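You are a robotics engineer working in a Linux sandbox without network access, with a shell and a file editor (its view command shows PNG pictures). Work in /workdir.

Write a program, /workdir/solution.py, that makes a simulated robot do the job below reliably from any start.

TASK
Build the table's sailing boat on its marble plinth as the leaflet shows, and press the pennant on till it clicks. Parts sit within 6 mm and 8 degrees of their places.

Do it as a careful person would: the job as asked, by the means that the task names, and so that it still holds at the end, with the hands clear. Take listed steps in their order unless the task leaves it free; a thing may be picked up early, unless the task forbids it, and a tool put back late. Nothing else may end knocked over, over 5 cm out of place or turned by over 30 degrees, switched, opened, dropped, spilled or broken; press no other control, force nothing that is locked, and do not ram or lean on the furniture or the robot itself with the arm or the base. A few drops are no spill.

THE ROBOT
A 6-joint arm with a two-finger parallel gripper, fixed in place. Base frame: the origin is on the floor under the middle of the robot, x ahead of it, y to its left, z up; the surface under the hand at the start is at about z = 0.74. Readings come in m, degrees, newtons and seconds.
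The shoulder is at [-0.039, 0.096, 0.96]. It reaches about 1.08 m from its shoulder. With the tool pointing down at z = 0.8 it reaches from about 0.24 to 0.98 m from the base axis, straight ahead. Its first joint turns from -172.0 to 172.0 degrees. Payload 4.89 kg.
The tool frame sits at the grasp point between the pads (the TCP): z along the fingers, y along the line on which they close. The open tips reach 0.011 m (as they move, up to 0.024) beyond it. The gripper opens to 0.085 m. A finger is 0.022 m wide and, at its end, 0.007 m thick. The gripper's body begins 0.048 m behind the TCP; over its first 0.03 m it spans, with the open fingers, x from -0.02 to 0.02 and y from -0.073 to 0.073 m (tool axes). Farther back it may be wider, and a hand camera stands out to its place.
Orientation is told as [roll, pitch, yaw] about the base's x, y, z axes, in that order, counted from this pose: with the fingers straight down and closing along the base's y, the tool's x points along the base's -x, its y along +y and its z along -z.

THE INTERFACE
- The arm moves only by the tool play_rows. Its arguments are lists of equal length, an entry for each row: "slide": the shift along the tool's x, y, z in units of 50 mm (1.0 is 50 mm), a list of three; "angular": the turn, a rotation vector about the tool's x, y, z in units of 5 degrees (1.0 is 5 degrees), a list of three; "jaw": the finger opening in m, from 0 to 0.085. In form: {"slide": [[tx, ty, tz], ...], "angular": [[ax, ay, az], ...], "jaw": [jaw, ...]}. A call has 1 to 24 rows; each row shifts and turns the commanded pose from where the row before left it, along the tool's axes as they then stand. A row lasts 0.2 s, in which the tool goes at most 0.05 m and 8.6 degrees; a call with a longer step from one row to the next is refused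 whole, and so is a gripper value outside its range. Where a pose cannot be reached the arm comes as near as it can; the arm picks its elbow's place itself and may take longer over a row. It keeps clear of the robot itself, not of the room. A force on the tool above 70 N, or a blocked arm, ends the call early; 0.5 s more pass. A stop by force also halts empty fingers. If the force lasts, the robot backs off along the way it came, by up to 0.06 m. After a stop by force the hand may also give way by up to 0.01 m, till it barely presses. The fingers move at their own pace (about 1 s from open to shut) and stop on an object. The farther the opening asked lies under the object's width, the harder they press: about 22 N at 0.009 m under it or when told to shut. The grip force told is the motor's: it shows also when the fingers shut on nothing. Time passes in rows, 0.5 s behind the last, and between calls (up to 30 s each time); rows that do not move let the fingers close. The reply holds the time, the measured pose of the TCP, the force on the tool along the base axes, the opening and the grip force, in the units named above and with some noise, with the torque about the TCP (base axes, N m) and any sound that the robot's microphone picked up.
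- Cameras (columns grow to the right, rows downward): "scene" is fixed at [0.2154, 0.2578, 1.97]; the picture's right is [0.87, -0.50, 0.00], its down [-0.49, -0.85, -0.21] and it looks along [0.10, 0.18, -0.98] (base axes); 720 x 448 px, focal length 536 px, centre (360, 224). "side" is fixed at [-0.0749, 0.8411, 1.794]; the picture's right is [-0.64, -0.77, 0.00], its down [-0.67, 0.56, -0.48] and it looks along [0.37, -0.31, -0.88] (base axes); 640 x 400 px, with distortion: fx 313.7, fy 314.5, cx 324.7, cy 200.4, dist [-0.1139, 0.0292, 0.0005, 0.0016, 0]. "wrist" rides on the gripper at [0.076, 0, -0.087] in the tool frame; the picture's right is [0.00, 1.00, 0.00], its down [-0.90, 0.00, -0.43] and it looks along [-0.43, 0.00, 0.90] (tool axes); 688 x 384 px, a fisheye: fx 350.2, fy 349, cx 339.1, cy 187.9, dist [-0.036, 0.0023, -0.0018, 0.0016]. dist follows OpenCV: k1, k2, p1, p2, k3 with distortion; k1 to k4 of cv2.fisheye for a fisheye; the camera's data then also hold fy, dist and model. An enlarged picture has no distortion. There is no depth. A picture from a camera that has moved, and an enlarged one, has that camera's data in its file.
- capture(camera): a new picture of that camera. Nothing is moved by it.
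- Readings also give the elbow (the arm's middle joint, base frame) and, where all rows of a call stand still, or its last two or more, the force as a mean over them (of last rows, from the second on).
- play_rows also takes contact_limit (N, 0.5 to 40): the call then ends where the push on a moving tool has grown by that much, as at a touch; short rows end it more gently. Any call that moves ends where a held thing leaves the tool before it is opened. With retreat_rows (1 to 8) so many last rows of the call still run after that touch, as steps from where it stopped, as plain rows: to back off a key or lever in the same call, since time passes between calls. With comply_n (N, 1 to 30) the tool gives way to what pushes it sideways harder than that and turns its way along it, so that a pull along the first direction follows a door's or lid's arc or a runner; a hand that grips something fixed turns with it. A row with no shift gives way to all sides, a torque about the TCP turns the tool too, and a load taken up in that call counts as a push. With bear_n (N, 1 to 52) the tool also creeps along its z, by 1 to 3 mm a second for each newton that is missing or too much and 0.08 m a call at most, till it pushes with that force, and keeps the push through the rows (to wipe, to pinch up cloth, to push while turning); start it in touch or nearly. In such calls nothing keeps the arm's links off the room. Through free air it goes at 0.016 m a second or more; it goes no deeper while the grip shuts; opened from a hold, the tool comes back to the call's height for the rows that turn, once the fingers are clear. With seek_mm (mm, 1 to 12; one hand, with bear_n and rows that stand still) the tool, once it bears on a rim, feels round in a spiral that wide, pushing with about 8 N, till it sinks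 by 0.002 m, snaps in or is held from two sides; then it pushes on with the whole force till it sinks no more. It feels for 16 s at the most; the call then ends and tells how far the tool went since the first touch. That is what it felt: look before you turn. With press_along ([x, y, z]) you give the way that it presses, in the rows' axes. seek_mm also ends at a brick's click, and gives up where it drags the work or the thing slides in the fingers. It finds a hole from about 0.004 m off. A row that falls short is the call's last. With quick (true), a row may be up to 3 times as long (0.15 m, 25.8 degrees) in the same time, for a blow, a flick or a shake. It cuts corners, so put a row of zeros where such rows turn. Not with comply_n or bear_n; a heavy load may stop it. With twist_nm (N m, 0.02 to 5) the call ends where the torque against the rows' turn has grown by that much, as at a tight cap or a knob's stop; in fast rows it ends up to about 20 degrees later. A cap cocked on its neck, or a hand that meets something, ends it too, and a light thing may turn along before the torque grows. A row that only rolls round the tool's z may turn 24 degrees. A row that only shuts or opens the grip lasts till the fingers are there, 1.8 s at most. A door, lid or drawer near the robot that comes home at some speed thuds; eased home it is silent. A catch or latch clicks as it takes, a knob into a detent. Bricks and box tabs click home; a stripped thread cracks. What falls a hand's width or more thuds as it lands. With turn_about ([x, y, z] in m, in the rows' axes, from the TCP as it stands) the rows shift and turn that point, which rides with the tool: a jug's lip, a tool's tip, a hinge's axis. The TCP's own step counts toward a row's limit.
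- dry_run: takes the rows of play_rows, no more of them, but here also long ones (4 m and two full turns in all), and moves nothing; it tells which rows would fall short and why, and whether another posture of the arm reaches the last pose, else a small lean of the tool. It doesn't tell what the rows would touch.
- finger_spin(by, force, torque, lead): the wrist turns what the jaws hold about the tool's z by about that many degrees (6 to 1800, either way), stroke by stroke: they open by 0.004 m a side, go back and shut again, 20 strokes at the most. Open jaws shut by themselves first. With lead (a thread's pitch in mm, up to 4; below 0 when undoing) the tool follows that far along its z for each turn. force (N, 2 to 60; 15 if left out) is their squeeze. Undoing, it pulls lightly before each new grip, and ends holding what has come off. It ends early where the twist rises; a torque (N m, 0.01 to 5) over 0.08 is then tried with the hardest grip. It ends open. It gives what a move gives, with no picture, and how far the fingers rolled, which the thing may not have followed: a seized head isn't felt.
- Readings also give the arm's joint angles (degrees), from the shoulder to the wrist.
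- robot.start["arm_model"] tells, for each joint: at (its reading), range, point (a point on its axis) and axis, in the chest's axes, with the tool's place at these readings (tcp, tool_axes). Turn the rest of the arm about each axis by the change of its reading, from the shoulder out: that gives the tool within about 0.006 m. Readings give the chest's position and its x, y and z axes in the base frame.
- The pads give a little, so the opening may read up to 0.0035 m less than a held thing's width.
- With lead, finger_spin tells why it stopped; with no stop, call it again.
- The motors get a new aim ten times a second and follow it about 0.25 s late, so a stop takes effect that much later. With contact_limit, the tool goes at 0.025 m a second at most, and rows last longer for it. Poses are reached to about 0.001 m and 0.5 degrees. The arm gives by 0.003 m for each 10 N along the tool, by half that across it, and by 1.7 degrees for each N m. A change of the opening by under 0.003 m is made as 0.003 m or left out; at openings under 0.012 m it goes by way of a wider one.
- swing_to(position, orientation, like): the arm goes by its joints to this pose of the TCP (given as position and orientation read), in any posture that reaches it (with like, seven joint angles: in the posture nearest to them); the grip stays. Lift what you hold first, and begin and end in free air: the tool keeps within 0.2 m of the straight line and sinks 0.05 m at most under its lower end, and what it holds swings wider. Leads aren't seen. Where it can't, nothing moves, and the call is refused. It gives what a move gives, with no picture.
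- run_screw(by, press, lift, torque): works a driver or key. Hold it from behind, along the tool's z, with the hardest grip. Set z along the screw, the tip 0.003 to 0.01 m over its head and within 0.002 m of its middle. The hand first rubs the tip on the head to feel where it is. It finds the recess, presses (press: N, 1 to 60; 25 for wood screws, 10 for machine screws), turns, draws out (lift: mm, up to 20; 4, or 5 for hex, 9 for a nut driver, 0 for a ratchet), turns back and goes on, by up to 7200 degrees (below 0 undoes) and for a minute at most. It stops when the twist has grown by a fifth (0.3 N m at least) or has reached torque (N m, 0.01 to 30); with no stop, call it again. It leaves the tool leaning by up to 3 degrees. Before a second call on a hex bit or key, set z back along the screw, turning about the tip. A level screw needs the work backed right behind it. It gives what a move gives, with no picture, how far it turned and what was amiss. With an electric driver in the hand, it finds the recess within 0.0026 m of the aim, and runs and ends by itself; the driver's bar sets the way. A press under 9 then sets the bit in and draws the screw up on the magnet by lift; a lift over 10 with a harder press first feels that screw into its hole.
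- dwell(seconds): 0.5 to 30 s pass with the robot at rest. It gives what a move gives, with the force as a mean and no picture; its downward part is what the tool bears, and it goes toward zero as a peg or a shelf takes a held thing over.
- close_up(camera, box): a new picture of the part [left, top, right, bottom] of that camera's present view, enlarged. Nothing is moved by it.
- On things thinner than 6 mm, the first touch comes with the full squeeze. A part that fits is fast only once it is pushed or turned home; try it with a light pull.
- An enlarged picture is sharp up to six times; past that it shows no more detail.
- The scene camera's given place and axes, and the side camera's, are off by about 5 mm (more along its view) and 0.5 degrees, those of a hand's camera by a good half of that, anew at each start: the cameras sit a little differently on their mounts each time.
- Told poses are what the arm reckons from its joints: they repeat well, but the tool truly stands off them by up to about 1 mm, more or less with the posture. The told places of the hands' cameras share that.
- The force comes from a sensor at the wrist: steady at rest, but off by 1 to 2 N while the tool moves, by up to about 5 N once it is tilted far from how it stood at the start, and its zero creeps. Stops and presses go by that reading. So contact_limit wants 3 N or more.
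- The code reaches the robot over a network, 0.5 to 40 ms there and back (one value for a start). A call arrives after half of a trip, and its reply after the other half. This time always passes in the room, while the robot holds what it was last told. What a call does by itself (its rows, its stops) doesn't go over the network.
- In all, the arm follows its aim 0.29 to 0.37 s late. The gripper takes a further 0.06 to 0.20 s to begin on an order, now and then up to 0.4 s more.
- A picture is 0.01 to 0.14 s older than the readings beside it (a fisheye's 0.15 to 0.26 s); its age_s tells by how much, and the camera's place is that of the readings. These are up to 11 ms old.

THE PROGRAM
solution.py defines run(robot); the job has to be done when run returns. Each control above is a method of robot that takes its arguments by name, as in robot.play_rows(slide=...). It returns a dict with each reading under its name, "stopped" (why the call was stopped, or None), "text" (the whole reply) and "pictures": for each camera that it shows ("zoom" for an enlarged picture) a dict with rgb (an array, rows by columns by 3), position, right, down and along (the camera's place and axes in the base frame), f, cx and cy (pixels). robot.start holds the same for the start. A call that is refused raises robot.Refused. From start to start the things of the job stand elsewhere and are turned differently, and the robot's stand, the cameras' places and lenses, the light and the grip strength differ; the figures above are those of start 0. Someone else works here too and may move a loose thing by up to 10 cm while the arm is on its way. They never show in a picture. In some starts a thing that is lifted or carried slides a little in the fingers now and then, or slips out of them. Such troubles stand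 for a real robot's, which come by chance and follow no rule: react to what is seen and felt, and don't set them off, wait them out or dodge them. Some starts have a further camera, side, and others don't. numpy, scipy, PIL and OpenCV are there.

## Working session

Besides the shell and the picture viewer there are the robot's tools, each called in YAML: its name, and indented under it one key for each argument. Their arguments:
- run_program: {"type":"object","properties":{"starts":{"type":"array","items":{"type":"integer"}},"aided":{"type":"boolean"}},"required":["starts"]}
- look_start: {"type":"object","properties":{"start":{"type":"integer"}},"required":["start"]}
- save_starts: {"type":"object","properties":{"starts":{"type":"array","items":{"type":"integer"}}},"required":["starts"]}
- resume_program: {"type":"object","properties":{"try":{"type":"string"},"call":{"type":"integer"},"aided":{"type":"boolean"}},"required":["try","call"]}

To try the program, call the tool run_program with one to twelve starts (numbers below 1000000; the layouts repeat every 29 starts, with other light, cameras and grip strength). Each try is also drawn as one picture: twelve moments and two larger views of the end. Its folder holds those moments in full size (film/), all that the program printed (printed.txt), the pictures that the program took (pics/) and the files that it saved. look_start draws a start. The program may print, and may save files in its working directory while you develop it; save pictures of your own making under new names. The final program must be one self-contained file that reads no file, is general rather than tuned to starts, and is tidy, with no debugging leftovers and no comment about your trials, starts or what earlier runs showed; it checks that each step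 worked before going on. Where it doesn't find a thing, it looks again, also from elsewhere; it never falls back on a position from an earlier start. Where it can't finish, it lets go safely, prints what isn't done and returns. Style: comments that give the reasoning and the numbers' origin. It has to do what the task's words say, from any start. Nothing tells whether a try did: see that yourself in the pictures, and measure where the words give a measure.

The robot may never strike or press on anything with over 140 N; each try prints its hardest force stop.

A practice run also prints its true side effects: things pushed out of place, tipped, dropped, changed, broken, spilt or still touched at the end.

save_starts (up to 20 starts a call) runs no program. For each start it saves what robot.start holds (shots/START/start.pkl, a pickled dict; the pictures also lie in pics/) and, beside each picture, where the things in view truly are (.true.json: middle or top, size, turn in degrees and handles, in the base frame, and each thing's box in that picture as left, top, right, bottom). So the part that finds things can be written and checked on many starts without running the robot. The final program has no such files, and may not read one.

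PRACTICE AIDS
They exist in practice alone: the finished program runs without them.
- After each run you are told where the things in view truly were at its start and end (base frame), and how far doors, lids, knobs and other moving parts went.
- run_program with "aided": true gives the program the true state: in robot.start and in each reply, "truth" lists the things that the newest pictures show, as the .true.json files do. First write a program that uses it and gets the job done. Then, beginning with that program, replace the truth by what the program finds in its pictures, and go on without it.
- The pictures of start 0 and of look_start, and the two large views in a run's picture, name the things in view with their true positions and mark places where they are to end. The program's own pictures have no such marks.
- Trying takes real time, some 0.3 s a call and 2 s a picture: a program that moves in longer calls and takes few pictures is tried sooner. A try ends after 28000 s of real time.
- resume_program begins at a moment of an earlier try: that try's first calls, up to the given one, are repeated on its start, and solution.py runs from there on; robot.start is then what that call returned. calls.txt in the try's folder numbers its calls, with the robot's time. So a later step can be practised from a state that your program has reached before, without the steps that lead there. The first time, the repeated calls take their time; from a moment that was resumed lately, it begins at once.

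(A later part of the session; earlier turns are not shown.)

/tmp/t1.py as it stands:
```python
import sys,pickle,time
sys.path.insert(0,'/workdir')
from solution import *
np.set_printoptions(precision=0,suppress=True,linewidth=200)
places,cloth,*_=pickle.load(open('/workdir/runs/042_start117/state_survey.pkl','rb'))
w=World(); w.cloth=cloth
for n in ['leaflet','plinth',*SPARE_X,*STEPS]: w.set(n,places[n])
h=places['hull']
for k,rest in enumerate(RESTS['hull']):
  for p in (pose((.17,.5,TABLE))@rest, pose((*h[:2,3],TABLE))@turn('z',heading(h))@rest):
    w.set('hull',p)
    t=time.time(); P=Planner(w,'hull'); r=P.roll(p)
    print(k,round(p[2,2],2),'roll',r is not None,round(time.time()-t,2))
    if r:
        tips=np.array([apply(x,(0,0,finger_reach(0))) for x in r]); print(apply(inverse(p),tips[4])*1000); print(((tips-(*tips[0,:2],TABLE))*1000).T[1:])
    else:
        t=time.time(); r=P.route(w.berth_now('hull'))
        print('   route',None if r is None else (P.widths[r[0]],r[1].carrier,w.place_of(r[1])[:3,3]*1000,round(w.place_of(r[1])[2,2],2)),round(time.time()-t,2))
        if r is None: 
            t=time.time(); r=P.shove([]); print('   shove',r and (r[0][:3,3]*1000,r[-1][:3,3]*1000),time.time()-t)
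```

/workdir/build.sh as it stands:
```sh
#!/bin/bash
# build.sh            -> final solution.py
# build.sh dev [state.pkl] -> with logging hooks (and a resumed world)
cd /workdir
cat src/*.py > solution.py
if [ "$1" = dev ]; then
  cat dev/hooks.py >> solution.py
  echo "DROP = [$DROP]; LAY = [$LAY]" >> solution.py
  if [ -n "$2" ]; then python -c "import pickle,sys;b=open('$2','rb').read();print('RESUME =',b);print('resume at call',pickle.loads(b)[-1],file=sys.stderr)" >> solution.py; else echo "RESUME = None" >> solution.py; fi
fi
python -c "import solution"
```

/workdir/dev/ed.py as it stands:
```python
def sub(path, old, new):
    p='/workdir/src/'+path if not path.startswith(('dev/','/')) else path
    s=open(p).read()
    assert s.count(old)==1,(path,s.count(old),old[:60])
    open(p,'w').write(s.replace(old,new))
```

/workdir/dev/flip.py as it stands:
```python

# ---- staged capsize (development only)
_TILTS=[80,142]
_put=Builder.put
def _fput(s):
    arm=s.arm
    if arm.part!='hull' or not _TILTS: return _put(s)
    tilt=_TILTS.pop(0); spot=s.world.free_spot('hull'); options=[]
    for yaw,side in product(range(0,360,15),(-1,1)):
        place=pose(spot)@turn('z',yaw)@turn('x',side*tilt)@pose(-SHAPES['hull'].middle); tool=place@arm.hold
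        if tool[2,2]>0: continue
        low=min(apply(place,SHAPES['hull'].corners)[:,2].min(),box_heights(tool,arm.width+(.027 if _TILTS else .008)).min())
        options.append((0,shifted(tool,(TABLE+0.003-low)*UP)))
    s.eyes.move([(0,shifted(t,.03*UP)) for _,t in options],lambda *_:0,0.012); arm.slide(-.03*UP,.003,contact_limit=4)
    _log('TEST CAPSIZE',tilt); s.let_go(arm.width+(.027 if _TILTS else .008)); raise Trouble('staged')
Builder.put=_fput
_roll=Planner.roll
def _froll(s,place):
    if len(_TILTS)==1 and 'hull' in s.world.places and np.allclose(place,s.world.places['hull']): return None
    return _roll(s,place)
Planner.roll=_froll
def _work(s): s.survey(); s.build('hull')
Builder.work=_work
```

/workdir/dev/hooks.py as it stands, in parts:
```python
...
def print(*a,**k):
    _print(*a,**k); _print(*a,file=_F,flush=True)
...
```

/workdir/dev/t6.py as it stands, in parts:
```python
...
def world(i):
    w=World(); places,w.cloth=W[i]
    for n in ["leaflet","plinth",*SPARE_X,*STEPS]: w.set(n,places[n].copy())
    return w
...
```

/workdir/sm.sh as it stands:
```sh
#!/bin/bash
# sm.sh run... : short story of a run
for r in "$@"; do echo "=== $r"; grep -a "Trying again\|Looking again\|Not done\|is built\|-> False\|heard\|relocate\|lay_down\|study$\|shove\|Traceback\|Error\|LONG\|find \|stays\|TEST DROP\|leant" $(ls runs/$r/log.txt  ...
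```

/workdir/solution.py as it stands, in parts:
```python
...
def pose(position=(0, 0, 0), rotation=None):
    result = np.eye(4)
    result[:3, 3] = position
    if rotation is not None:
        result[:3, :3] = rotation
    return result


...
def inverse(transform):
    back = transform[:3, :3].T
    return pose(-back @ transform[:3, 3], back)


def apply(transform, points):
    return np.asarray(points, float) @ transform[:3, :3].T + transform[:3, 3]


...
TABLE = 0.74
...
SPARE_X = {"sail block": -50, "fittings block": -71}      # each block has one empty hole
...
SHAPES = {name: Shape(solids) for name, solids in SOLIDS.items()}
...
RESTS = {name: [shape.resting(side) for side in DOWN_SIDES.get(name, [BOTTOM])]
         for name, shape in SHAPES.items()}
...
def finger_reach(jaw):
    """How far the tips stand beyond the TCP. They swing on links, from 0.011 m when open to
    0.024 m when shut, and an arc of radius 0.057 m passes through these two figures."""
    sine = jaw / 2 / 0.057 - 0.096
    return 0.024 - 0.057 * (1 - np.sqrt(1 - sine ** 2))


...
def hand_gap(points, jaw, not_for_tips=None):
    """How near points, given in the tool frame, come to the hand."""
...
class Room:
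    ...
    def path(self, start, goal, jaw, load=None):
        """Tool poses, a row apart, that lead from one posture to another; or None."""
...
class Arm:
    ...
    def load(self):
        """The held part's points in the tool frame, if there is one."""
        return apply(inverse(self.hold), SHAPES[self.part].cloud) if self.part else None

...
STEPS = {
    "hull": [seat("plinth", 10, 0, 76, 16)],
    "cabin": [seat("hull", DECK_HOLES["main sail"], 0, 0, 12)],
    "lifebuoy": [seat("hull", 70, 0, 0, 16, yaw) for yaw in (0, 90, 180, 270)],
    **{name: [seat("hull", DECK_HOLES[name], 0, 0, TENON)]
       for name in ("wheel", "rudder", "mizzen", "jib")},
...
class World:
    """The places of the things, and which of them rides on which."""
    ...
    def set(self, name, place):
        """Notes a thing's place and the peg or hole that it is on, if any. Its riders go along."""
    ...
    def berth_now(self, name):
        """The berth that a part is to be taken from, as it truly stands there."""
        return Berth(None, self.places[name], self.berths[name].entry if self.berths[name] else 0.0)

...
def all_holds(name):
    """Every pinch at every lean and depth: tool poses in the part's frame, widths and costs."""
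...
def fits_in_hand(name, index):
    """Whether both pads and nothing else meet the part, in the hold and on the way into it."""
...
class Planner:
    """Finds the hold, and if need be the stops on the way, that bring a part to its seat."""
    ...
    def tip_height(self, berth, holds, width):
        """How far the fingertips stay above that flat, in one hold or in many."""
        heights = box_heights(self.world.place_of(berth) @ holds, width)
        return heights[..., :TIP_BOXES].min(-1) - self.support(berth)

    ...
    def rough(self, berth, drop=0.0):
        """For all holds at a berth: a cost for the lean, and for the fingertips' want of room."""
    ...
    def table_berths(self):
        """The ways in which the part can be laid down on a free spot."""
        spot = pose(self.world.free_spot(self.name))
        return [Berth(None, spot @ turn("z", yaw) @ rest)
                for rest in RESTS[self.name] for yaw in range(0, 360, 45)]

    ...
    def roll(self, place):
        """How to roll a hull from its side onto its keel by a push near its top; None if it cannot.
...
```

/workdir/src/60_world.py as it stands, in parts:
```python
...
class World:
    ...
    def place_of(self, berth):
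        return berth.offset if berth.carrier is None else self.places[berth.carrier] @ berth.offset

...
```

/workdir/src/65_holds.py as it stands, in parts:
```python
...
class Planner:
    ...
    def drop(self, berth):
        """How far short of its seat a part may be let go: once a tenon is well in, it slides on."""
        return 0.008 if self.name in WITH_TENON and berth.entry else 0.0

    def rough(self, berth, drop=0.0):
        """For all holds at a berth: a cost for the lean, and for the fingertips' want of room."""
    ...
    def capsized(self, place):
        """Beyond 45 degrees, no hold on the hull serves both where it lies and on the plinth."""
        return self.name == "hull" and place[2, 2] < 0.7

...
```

```bash
cd /workdir; cat > /tmp/t2.py <<'E'
import sys,pickle,time
sys.path.insert(0,'/workdir')
from solution import *
np.set_printoptions(precision=2,suppress=True,linewidth=200)
places,cloth,*_=pickle.load(open('/workdir/runs/042_start117/state_survey.pkl','rb'))
w=World(); w.cloth=cloth
for n in ['leaflet','plinth',*SPARE_X,*STEPS]: w.set(n,places[n])
p=pose((.17,.5,TABLE))@RESTS['hull'][5]
w.set('hull',p); P=Planner(w,'hull'); src=w.berth_now('hull')
goals=[b for b in P.table_berths() if P.roll(b.offset)]
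print(len(goals))
diag=np.flatnonzero(np.isclose(P.widths,.0656))
rs=P.rough(src)
print('src ok',np.isfinite(rs[diag]).sum())
for g in goals:
    r=rs+P.rough(g)
    ok=[i for i in diag if np.isfinite(r[i])]
    print(round(g.offset[2,2],2),len(ok),sum(fits_in_hand('hull',i) for i in ok), np.isfinite(P.rough(g)[diag]).sum(), P.tip_height(g,P.tools[diag],.0656).max())
ok=[i for i in diag if np.isfinite(rs[i])]
print(sum(fits_in_hand('hull',i) for i in ok))
i=ok[0]
for i in ok[:400:20]:
    tools, widths, _ = all_holds('hull')
    back, width = inverse(tools[i]), widths[i]
    points = apply(back, SHAPES['hull'].cloud)
    x, y, z = apply(back, SHAPES['hull'].fine_cloud).T
    inside = np.minimum(0.011 - np.abs(x), 0.019 - np.abs(z - finger_reach(width) + 0.019))
    g=y[(inside > 0.0015) & (np.abs(y) < width / 2 + 0.001)]
    print(i,tools[i][:3,2],round(hand_gap(points, width + 0.003)*1000,1), np.ptp(g)*1000 if len(g) else None, y[inside>-.0015].min()*1000,y[inside>-.0015].max()*1000)
E
python /tmp/t2.py
```

```text
32
src ok 543
0.11 0 0 0 0.0003212459547604629
0.11 0 0 0 0.0003212459547604629
0.11 0 0 0 0.0003212459547604629
0.11 0 0 0 0.0003212459547604629
0.11 0 0 0 0.0003212459547604629
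0.11 0 0 0 0.0003212459547604629
0.11 0 0 0 0.0003212459547604629
0.11 0 0 0 0.0003212459547604629
0.11 0 0 0 0.0003212459547604629
0.11 0 0 0 0.0003212459547604629
0.11 0 0 0 0.0003212459547604629
0.11 0 0 0 0.0003212459547604629
0.11 0 0 0 0.0003212459547604629
0.11 0 0 0 0.0003212459547604629
0.11 0 0 0 0.0003212459547604629
0.11 0 0 0 0.0003212459547604629
0.31 0 0 0 0.0012491673111524326
0.31 0 0 0 0.0012491673111524326
0.31 0 0 0 0.0012491673111524326
0.31 0 0 0 0.0012491673111524326
0.31 0 0 0 0.0012491673111524326
0.31 0 0 0 0.0012491673111524326
0.31 0 0 0 0.0012491673111524326
0.31 0 0 0 0.0012491673111524326
0.31 0 0 0 0.0012491673111524326
0.31 0 0 0 0.0012491673111524326
0.31 0 0 0 0.0012491673111524326
0.31 0 0 0 0.0012491673111524326
0.31 0 0 0 0.0012491673111524326
0.31 0 0 0 0.0012491673111524326
0.31 0 0 0 0.0012491673111524326
0.31 0 0 0 0.0012491673111524326
340
9585 [0.94 0.24 0.24] -3.0 65.54553556711875 -32.759599923580154 32.857858621039
9649 [0.87 0.35 0.36] -3.0 65.52621569814723 -32.668357077108226 32.85785862103899
9687 [0.77 0.45 0.46] -3.0 65.52055916525555 -32.668357077108205 32.85785862103897
9710 [0.64 0.54 0.55] -3.0 65.55581027819024 -32.857858621039 32.728775790365695
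9733 [0.64 0.54 0.55] -2.0 65.55581027819024 -32.728775790365695 32.857858621039
9756 [0.5  0.61 0.62] 1.6 65.51678814332784 -32.857858621039 32.668357077108226
9779 [0.5  0.61 0.62] -0.4 65.52621569814724 -32.668357077108226 32.857858621039
9802 [0.34 0.66 0.67] 1.6 65.52621569814724 -32.857858621039 32.668357077108226
9823 [0.34 0.66 0.67] 1.6 65.55581027819024 -32.857858621039 32.728775790365695
9846 [0.34 0.66 0.67] 1.6 65.50766077009014 -32.66835707710822 32.857858621039
9866 [0.17 0.69 0.7 ] 1.7 65.50686810539905 -32.857858621039 32.668357077108226
9887 [0.17 0.69 0.7 ] 1.6 65.52621569814723 -32.66835707710822 32.857858621039
9908 [0.   0.7  0.71] 1.6 65.52621569814724 -32.857858621039 32.668357077108226
9928 [0.   0.7  0.71] 1.6 65.52433018718334 -32.668357077108226 32.857858621039
9948 [0.   0.7  0.71] 1.7 65.50686810539905 -32.668357077108226 32.857858621039
9968 [-0.17  0.69  0.7 ] 1.7 65.50686810539905 -32.857858621039 32.668357077108226
9988 [-0.17  0.69  0.7 ] 1.6 65.52621569814724 -32.668357077108226 32.857858621039
10008 [-0.34  0.66  0.67] 1.6 65.52621569814724 -32.857858621039 32.668357077108226
10030 [-0.34  0.66  0.67] 1.7 65.48642766637809 -32.666471566144345 32.857858621039
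10052 [-0.5   0.61  0.62] 1.6 65.52621569814724 -32.857858621039 32.668357077108226
```

```bash
cd /workdir/dev; cat > /tmp/e1.py <<'E'
from ed import sub
sub('65_holds.py', '''        """How far short of its seat a part may be let go: once a tenon is well in, it slides on."""
        return''', '''        """How far short of its seat a part may be let go: once a tenon is well in, it slides on."""
        if self.capsized(self.world.place_of(berth)):     # a finger is under the hull's bilge then
            return 0.004
        return''')
E
PYTHONPATH=.:$PYTHONPATH python /tmp/e1.py; cd ..; ./build.sh; python /tmp/t1.py | tail -9; cat dev/hooks.py
```

```text
   route (np.float64(0.046), None, array([168., 494., 770.]), np.float64(0.11)) 0.68
5 -0.96 roll False 0.0
   route (np.float64(0.06559999999999999), None, array([158., 519., 770.]), np.float64(0.11)) 3.59
5 -0.96 roll False 0.0
   route (np.float64(0.06559999999999999), None, array([158., 519., 770.]), np.float64(0.11)) 3.43
6 -0.96 roll False 0.0
   route (np.float64(0.06559999999999999), None, array([179., 498., 770.]), np.float64(0.11)) 3.62
6 -0.96 roll False 0.0
   route (np.float64(0.06559999999999999), None, array([179., 498., 770.]), np.float64(0.11)) 3.5


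# ---- development hooks (not part of the final program)
import time as _time, pickle as _pickle, traceback as _tb
np.set_printoptions(precision=2, suppress=True, linewidth=200)
_NAMES={'boat hull':'hull','blue cabin':'cabin','red lifebuoy':'lifebuoy','steering wheel':'wheel','boat rudder':'rudder','blue mizzen sail':'mizzen','orange jib sail':'jib','white main sail':'main sail','red pennant':'pennant','marble plinth':'plinth'}
_G={'depth':0,'n':0,'call':0,'t':0.0,'truth':{},'pic':0}
_F=open('log.txt','w')
_print=print
def print(*a,**k):
    _print(*a,**k); _print(*a,file=_F,flush=True)
def _log(*a): _print(f"[{_G['call']:3d} {_G['t']:5.0f}]"+' '*_G['depth'],*a,file=_F,flush=True)
def _name(shape): return next((n for n,s in SHAPES.items() if s is shape),'assembly')
def _d(a,b):
    s=as_step(inverse(a)@b); return f"{s[:3]*1000} {np.degrees(s[3:])}"
class _Robot:
    def __init__(s,r): s.r=r; s.start=r.start; s.Refused=r.Refused
    def __getattr__(s,k):
        def f(**kw):
            r=getattr(s.r,k)(**kw); _G['call']+=1; _G['t']=r.get('time',_G['t'])
            if k in('capture','close_up'):
                _G['pic']+=1
                for v in r['pictures'].values(): v['call']=_G['call']
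            for t in r.get('truth',[]):
                n=_NAMES.get(t['name'],t['name']); o=_G['truth'].get(n); _G['truth'][n]=t
                if o and n!=_G.get('cur') and 'centre' in t and np.linalg.norm(np.subtract(t['centre'],o['centre']))>.0019:
                    _log('AUDIT moved',n,np.subtract(t['centre'],o['centre'])*1000,'since',o.get('call'),'during',_G.get('cur'))
                t['call']=_G['call']
            if k in('play_rows','dwell'):
                extra=[l for l in r['text'].split('\n') if not l.startswith(('time','position','orientation','contact_force','wrist_torque','grip_','joint','elbow','chest'))and l.strip()]
                if r['stopped'] or 'contact_limit' in kw or 'bear_n' in kw or any('sound' in l or 'hear' in l or 'click' in l or 'thud' in l for l in extra) or np.abs(r['contact_force']).max()>7:
                    _log('.',len(kw.get('jaw',[])),kw.get('contact_limit',''),np.array(r['position'])*1000,'F',r['contact_force'],'w',r['grip_width'],' '.join(extra)[:150])
            return r
        return f
_pinit=Picture.__init__
def _pi(s,data,*a): _pinit(s,data,*a); s.call=data.get('call',0); s.jaw=a[1] if a else None
Picture.__init__=_pi
_C=open('corpus.pk','wb')
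def _bodies(b): return [(_name(s),p) for s,p in b]
def _record(pictures,shape,place,spread,others,width,frame,t,new):
    import sys
    f=sys._getframe(); st=[]
    while f: st.append(f.f_code.co_name); f=f.f_back
    ps=[dict(call=p.call,camera=p.camera,play=p.play,hidden=np.packbits(p.hidden) if p.hidden.any() else None,cloth=p.cloth,jaw=p.jaw,hand=_bodies(p.hand)) for p in pictures]
    _pickle.dump(dict(n=_G['n']+1,pics=ps,name=_name(shape),place=place,spread=spread,others=_bodies(others),width=width,frame=frame,truth=t,new=new,stack=st),_C); _C.flush()
_fit=fit
def fit(pictures,shape,place,spread,others=(),width=0.004,frame=None):
    R=_fit(pictures,shape,place,spread,others,width,frame); new,q=R[:2]; n=_name(shape)
    _record(pictures,shape,place,spread,others,width,frame,_G['truth'].get(n),new)
    t=_G['truth'].get(n); e='' if t is None else f" err {(apply(new,shape.middle)-t['centre'])*1000}"
    _G['n']+=1; _log(f"fit#{_G['n']} {n} q={q:.2f} d={R.doubt:.2f} moved {_d(place,new)}{e}")
    ims=[]
    for p in pictures:
        im=np.ascontiguousarray(p.rgb.astype(np.uint8)); o=Outline(p,shape,new,others).search(.0006)
        ok=(np.abs(o.misfit(new))<np.maximum(.0004,o.scale))&(o.weight>.3) if len(o.points) else []
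        for px,g,f in zip(o.pixels,ok,o.faint): cv2.circle(im,tuple(np.round(px*8).astype(int)),8,(0,255,255) if f else (0,0,255) if g else (255,0,255),-1,cv2.LINE_AA,3)
        ims.append(cv2.resize(im,(im.shape[1]*688//im.shape[0],688)))
    cv2.imwrite(f"f{_G['n']:03d}_{n.replace(' ','')}.jpg",np.hstack(ims)[...,::-1],[1,85])
    return R
_calibrate=calibrate
def calibrate(pictures,bodies,*a):
    r=_calibrate(pictures,bodies,*a); _log('calibrate',_d(np.eye(4),r[0]),'body',_d(bodies[0][1],r[1].place),np.round(r[1][1:],2)); return r
def _wrap(cls,k):
    f=getattr(cls,k)
    def g(s,*a,**kw):
        if k=='build': _G['cur']=a[0]
        _log(k,*[x for x in a if isinstance(x,(str,tuple,float))]); _G['depth']+=1; t=_time.process_time()
        try: r=f(s,*a,**kw)
        finally: _G['depth']-=1
        if isinstance(r,(bool,np.bool_,str)): _log(k,'->',r)
        if k=='route' and r:
            h=s.tools[r[0]]; _log('route ->',r[1].carrier,'w',s.widths[r[0]],'tcp',h[:3,3]*1000,'z',h[:3,2],f'{_time.process_time()-t:.1f}s')
        if k in('build','survey') and cls is Builder:
            _pickle.dump((s.world.places,s.world.cloth,s.eyes.wrist_fix,s.eyes.scene.camera,s.eyes.table_pixels,_G['call']),open(f"state_{a[0].replace(' ','') if a else 'survey'}{'_2' if a and a[0] in _G.setdefault('built',[]) else ''}.pkl",'wb'))
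            if a: _G['built'].append(a[0])
            if a: _log('DONE',a[0],_d(s.world.place_of(s.world.berths[a[0]]),s.world.places[a[0]]),f'cpu {_time.process_time():.0f} pics',_G['pic'])
        return r
    setattr(cls,k,g)
for _c,_ks in ((Builder,'pick shove grasp study take_aim lower enter press_pennant release lay_down build survey'),(Scout,'relocate identify find measure refresh look_into_block calibrate_wrist'),(Planner,'route fallback')):
    for _k in _ks.split():
        if hasattr(_c,_k): _wrap(_c,_k)
_play=Arm.play
def _pl(s,poses,**kw):
    d=difference(s.aim,poses[0])
    if d[0]>.05 or d[1]>8.6: _log('LONG FIRST ROW',d,s.joints,s.aim[:3,3],poses[0][:3,3])
    r=_play(s,poses,**kw); d=difference(s.aim,s.tool)
    if d[0]>.002 or d[1]>1: _log('aim off',np.array(d)*(1000,1),s.joints)
    return r
Arm.play=_pl
_feel=Arm.feel
def _fl(s):
    r=_feel(s)
    if __import__('sys')._getframe(1).f_code.co_name!='rest': _log('feel',r,s.tool[:3,3]*1000,s.width)
    return r
Arm.feel=_fl
_presence=Evidence.presence
def _pres(s,shape,place,reach=1):
    r=_presence(s,shape,place,reach); _G.setdefault('pres',[]).append(f"{_name(shape)[:4]} {r[0]:.2f}/{r[1]:.1f}"); return r
Evidence.presence=_pres
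_log0=_log
def _log(*a):
    if _G.get('pres'): _log0('presence',', '.join(_G.pop('pres')))
    _log0(*a)
_study=Builder.study
def _st(s):
    if s.arm.part in LAY: LAY.remove(s.arm.part); _log('TEST LAY'); return False
    return _study(s)
Builder.study=_st
_aim=Builder.take_aim
def _ta(s,d): return _aim(s,d) and s.arm.part not in LAY
Builder.take_aim=_ta
_go=Arm.go
def _g(s,room,target,opening=OPEN):
    if s.part in DROP:
        rng=_G.setdefault('rng',np.random.default_rng(int(abs(s.tool[0,3])*1e4)+len(DROP)))
        if rng.random()<.65:
            DROP.remove(s.part); rows=room.path(s.joints,joints_for(target),s.width,s.load)
            s.play(rows[:int(len(rows)*rng.random())+1]); _log('TEST DROP',s.part,s.tool[:3,3]*1000)
            s.grip(min(OPEN,s.width+.02)); s.grip(0); s.rest(); s.check_held()
    return _go(s,room,target,opening)
Arm.go=_g
_run=run
def run(robot):
    if RESUME:
        places,cloth,wf,sc,tp,_G['call']=_pickle.loads(RESUME)
        def survey(s):
            s.world.cloth,s.eyes.wrist_fix,s.eyes.scene.camera,s.eyes.table_pixels=cloth,wf,sc,tp
            s.scout.bow=places['plinth'][:3,0]
            for n in ['leaflet','plinth',*SPARE_X,*STEPS]:
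                if n in places: s.world.set(n,places[n])
        Builder.survey=survey
        for c in ('wrist','scene'):
            if c not in robot.start.get('pictures',{}): robot.start.setdefault('pictures',{})[c]=robot.capture(camera=c)['pictures'][c]; _G['call']+=1
    try: _run(_Robot(robot))
    except Exception: print(_tb.format_exc())
    _log('end cpu',_time.process_time(),'pics',_G['pic'])
```

```bash
cd /workdir; ./build.sh dev && cat dev/flip.py >> solution.py; python -c "import solution"
```

```text
(no output)
```

run_program:
  starts: [123,125,126]
  aided: true

```text
start 123: the program ran to its end; ended at 409 s after 224 calls; force stops 0; side effects: none; picture: runs/048_start123/film.png
truly, at the start (base frame, m): boat hull middle [0.519, 0.674, 0.771], turned -23.0 degrees; blue cabin middle [0.503, 0.257, 0.75], turned 99.0 degrees; red lifebuoy middle [0.396, 0.844, 0.745], turned 16.0 degrees; steering wheel middle [0.291, 0.537, 0.748], turned -138.0 degrees; boat rudder middle [0.684, 0.435, 0.746], turned -147.0 degrees; blue mizzen sail middle [0.24, 0.659, 0.816], turned -44.0 degrees; orange jib sail middle [0.674, 0.319, 0.83], turned -43.0 degrees; white main sail middle [0.273, 0.724, 0.846], turned -44.0 degrees; red pennant middle [0.651, 0.245, 0.781], turned -43.0 degrees; marble plinth middle [0.463, 0.463, 0.763], turned -45.0 degrees; sail block middle [0.243, 0.705, 0.755], turned -44.0 degrees; fittings block middle [0.644, 0.3, 0.76], turned -43.0 degrees
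truly, at the end (base frame, m): boat hull middle [0.47, 0.456, 0.801], turned -45.0 degrees; blue cabin middle [0.503, 0.257, 0.75], turned 99.0 degrees; red lifebuoy middle [0.396, 0.844, 0.745], turned 16.0 degrees; steering wheel middle [0.291, 0.537, 0.748], turned -138.0 degrees; boat rudder middle [0.684, 0.435, 0.746], turned -147.0 degrees; blue mizzen sail middle [0.24, 0.659, 0.816], turned -44.0 degrees; orange jib sail middle [0.674, 0.319, 0.83], turned -43.0 degrees; white main sail middle [0.273, 0.724, 0.846], turned -44.0 degrees; red pennant middle [0.651, 0.245, 0.781], turned -43.0 degrees
Trying again, as staged.
Trying again, as staged.
Trying again, as no hold suited the hull as it lay.
Trying again, as the hull was not as it had been seen.
The boat is built, and its pennant has clicked.

start 125: the program ran to its end; ended at 247 s after 125 calls; force stops 0; side effects: none; picture: runs/048_start125/film.png
truly, at the start (base frame, m): boat hull middle [0.727, 0.389, 0.771], turned -59.0 degrees; blue cabin middle [0.706, 0.069, 0.75], turned -39.0 degrees; red lifebuoy middle [0.263, 0.449, 0.745], turned 162.0 degrees; steering wheel middle [0.294, 0.788, 0.748], turned -53.0 degrees; boat rudder middle [0.507, 0.489, 0.746], turned -145.0 degrees; blue mizzen sail middle [0.197, 0.623, 0.816], turned -56.0 degrees; orange jib sail middle [0.541, 0.216, 0.83], turned -15.0 degrees; white main sail middle [0.243, 0.679, 0.846], turned -56.0 degrees; red pennant middle [0.557, 0.139, 0.781], turned -15.0 degrees; sail block middle [0.209, 0.667, 0.755], turned -56.0 degrees; marble plinth middle [0.428, 0.428, 0.763], turned -45.0 degrees
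truly, at the end (base frame, m): boat hull middle [0.435, 0.42, 0.801], turned -45.0 degrees; blue cabin middle [0.706, 0.069, 0.75], turned -39.0 degrees; red lifebuoy middle [0.263, 0.449, 0.745], turned 162.0 degrees; steering wheel middle [0.294, 0.788, 0.748], turned -53.0 degrees; boat rudder middle [0.507, 0.489, 0.746], turned -145.0 degrees; blue mizzen sail middle [0.197, 0.623, 0.816], turned -56.0 degrees; orange jib sail middle [0.541, 0.216, 0.83], turned -15.0 degrees; white main sail middle [0.243, 0.679, 0.846], turned -56.0 degrees; red pennant middle [0.557, 0.139, 0.781], turned -15.0 degrees
Trying again, as staged.
Trying again, as the arm finds no place to look from.
The boat is built, and its pennant has clicked.

start 126: the program ran to its end; ended at 208 s after 111 calls; force stops 0; side effects: none; picture: runs/048_start126/film.png
truly, at the start (base frame, m): boat hull middle [0.524, 0.6, 0.771], turned -34.0 degrees; blue cabin middle [0.718, 0.371, 0.75], turned -40.0 degrees; red lifebuoy middle [0.182, 0.46, 0.745], turned 142.0 degrees; steering wheel middle [0.365, 0.774, 0.748], turned 179.0 degrees; boat rudder middle [0.368, 0.334, 0.746], turned -159.0 degrees; blue mizzen sail middle [0.243, 0.632, 0.816], turned -45.0 degrees; orange jib sail middle [0.589, 0.185, 0.83], turned -81.0 degrees; white main sail middle [0.278, 0.695, 0.846], turned -45.0 degrees; red pennant middle [0.525, 0.14, 0.781], turned -81.0 degrees; marble plinth middle [0.463, 0.463, 0.763], turned -45.0 degrees; fittings block middle [0.553, 0.188, 0.76], turned -81.0 degrees; sail block middle [0.247, 0.677, 0.755], turned -45.0 degrees
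truly, at the end (base frame, m): boat hull middle [0.471, 0.456, 0.801], turned -45.0 degrees; blue cabin middle [0.718, 0.371, 0.75], turned -40.0 degrees; red lifebuoy middle [0.182, 0.46, 0.745], turned 142.0 degrees; steering wheel middle [0.365, 0.774, 0.748], turned 179.0 degrees; boat rudder middle [0.368, 0.334, 0.746], turned -159.0 degrees; blue mizzen sail middle [0.243, 0.632, 0.816], turned -45.0 degrees; orange jib sail middle [0.589, 0.185, 0.83], turned -81.0 degrees; white main sail middle [0.278, 0.695, 0.846], turned -45.0 degrees; red pennant middle [0.525, 0.14, 0.781], turned -81.0 degrees
Trying again, as staged.
Trying again, as the arm finds no place to look from.
The boat is built, and its pennant has clicked.
```

```bash
cd /workdir; ./sm.sh 048_start123 048_start125 048_start126; grep -a "route ->\|TEST\|shove\| pick \|release\|lay_down" runs/048_start12*/log.txt | cut -c1-200
```

```text
=== 048_start123
      2 Trying again, as staged.
[144   266]   shove hull
[150   284]   relocate hull
[157   295]    measure -> False
Trying again, as no hold suited the hull as it lay.
[166   310]   relocate hull
[173   319]    measure -> False
[179   328]    identify -> False
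[179   328]    find hull
Trying again, as the hull was not as it had been seen.
The boat is built, and its pennant has clicked.
=== 048_start125
Trying again, as staged.
Trying again, as the arm finds no place to look from.
[101   208]  take_aim -> False
[101   208]  study
The boat is built, and its pennant has clicked.
=== 048_start126
Trying again, as staged.
Trying again, as the arm finds no place to look from.
The boat is built, and its pennant has clicked.
runs/048_start123/log.txt:[ 42   101]  pick hull
runs/048_start123/log.txt:[ 42   101]   route -> plinth w 0.058 tcp [-0.    0.   -3.08] z [ 0.  0. -1.] 1.1s
runs/048_start123/log.txt:[ 62   138]  TEST CAPSIZE 80
runs/048_start123/log.txt:[ 72   156]  pick hull
runs/048_start123/log.txt:[ 72   156]   route -> None w 0.046 tcp [-10.    24.24 -23.  ] z [ 0. -1.  0.] 0.6s
runs/048_start123/log.txt:[ 92   185]  TEST CAPSIZE 142
runs/048_start123/log.txt:[105   206]  pick hull
runs/048_start123/log.txt:[105   206]   route -> None w 0.06559999999999999 tcp [-10.    16.13 -33.71] z [ 0.   -0.7   0.71] 3.4s
runs/048_start123/log.txt:[134   252]  release
runs/048_start123/log.txt:[144   266]  pick hull
runs/048_start123/log.txt:[144   266]   shove hull
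runs/048_start123/log.txt:[161   297]  pick hull
runs/048_start123/log.txt:[161   297]   route -> plinth w 0.058 tcp [-0.    0.   -3.08] z [ 0.  0. -1.] 0.0s
runs/048_start123/log.txt:[186   343]  pick hull
runs/048_start123/log.txt:[186   343]   route -> plinth w 0.058 tcp [-0.    0.   -3.08] z [ 0.  0. -1.] 0.0s
runs/048_start123/log.txt:[214   390]  release
runs/048_start125/log.txt:[ 42   100]  pick hull
runs/048_start125/log.txt:[ 42   100]   route -> plinth w 0.058 tcp [-0.    0.   -3.08] z [ 0.  0. -1.] 1.0s
runs/048_start125/log.txt:[ 64   142]  TEST CAPSIZE 80
runs/048_start125/log.txt:[ 78   170]  pick hull
runs/048_start125/log.txt:[ 78   170]   route -> plinth w 0.058 tcp [-0.    0.   -3.08] z [ 0.  0. -1.] 0.0s
runs/048_start125/log.txt:[115   230]  release
runs/048_start126/log.txt:[ 41    93]  pick hull
runs/048_start126/log.txt:[ 41    93]   route -> plinth w 0.058 tcp [-0.    0.   -3.08] z [ 0.  0. -1.] 1.1s
runs/048_start126/log.txt:[ 62   129]  TEST CAPSIZE 80
runs/048_start126/log.txt:[ 72   146]  pick hull
runs/048_start126/log.txt:[ 72   146]   route -> plinth w 0.058 tcp [-0.    0.   -3.08] z [ 0.  0. -1.] 0.0s
runs/048_start126/log.txt:[101   188]  release
```

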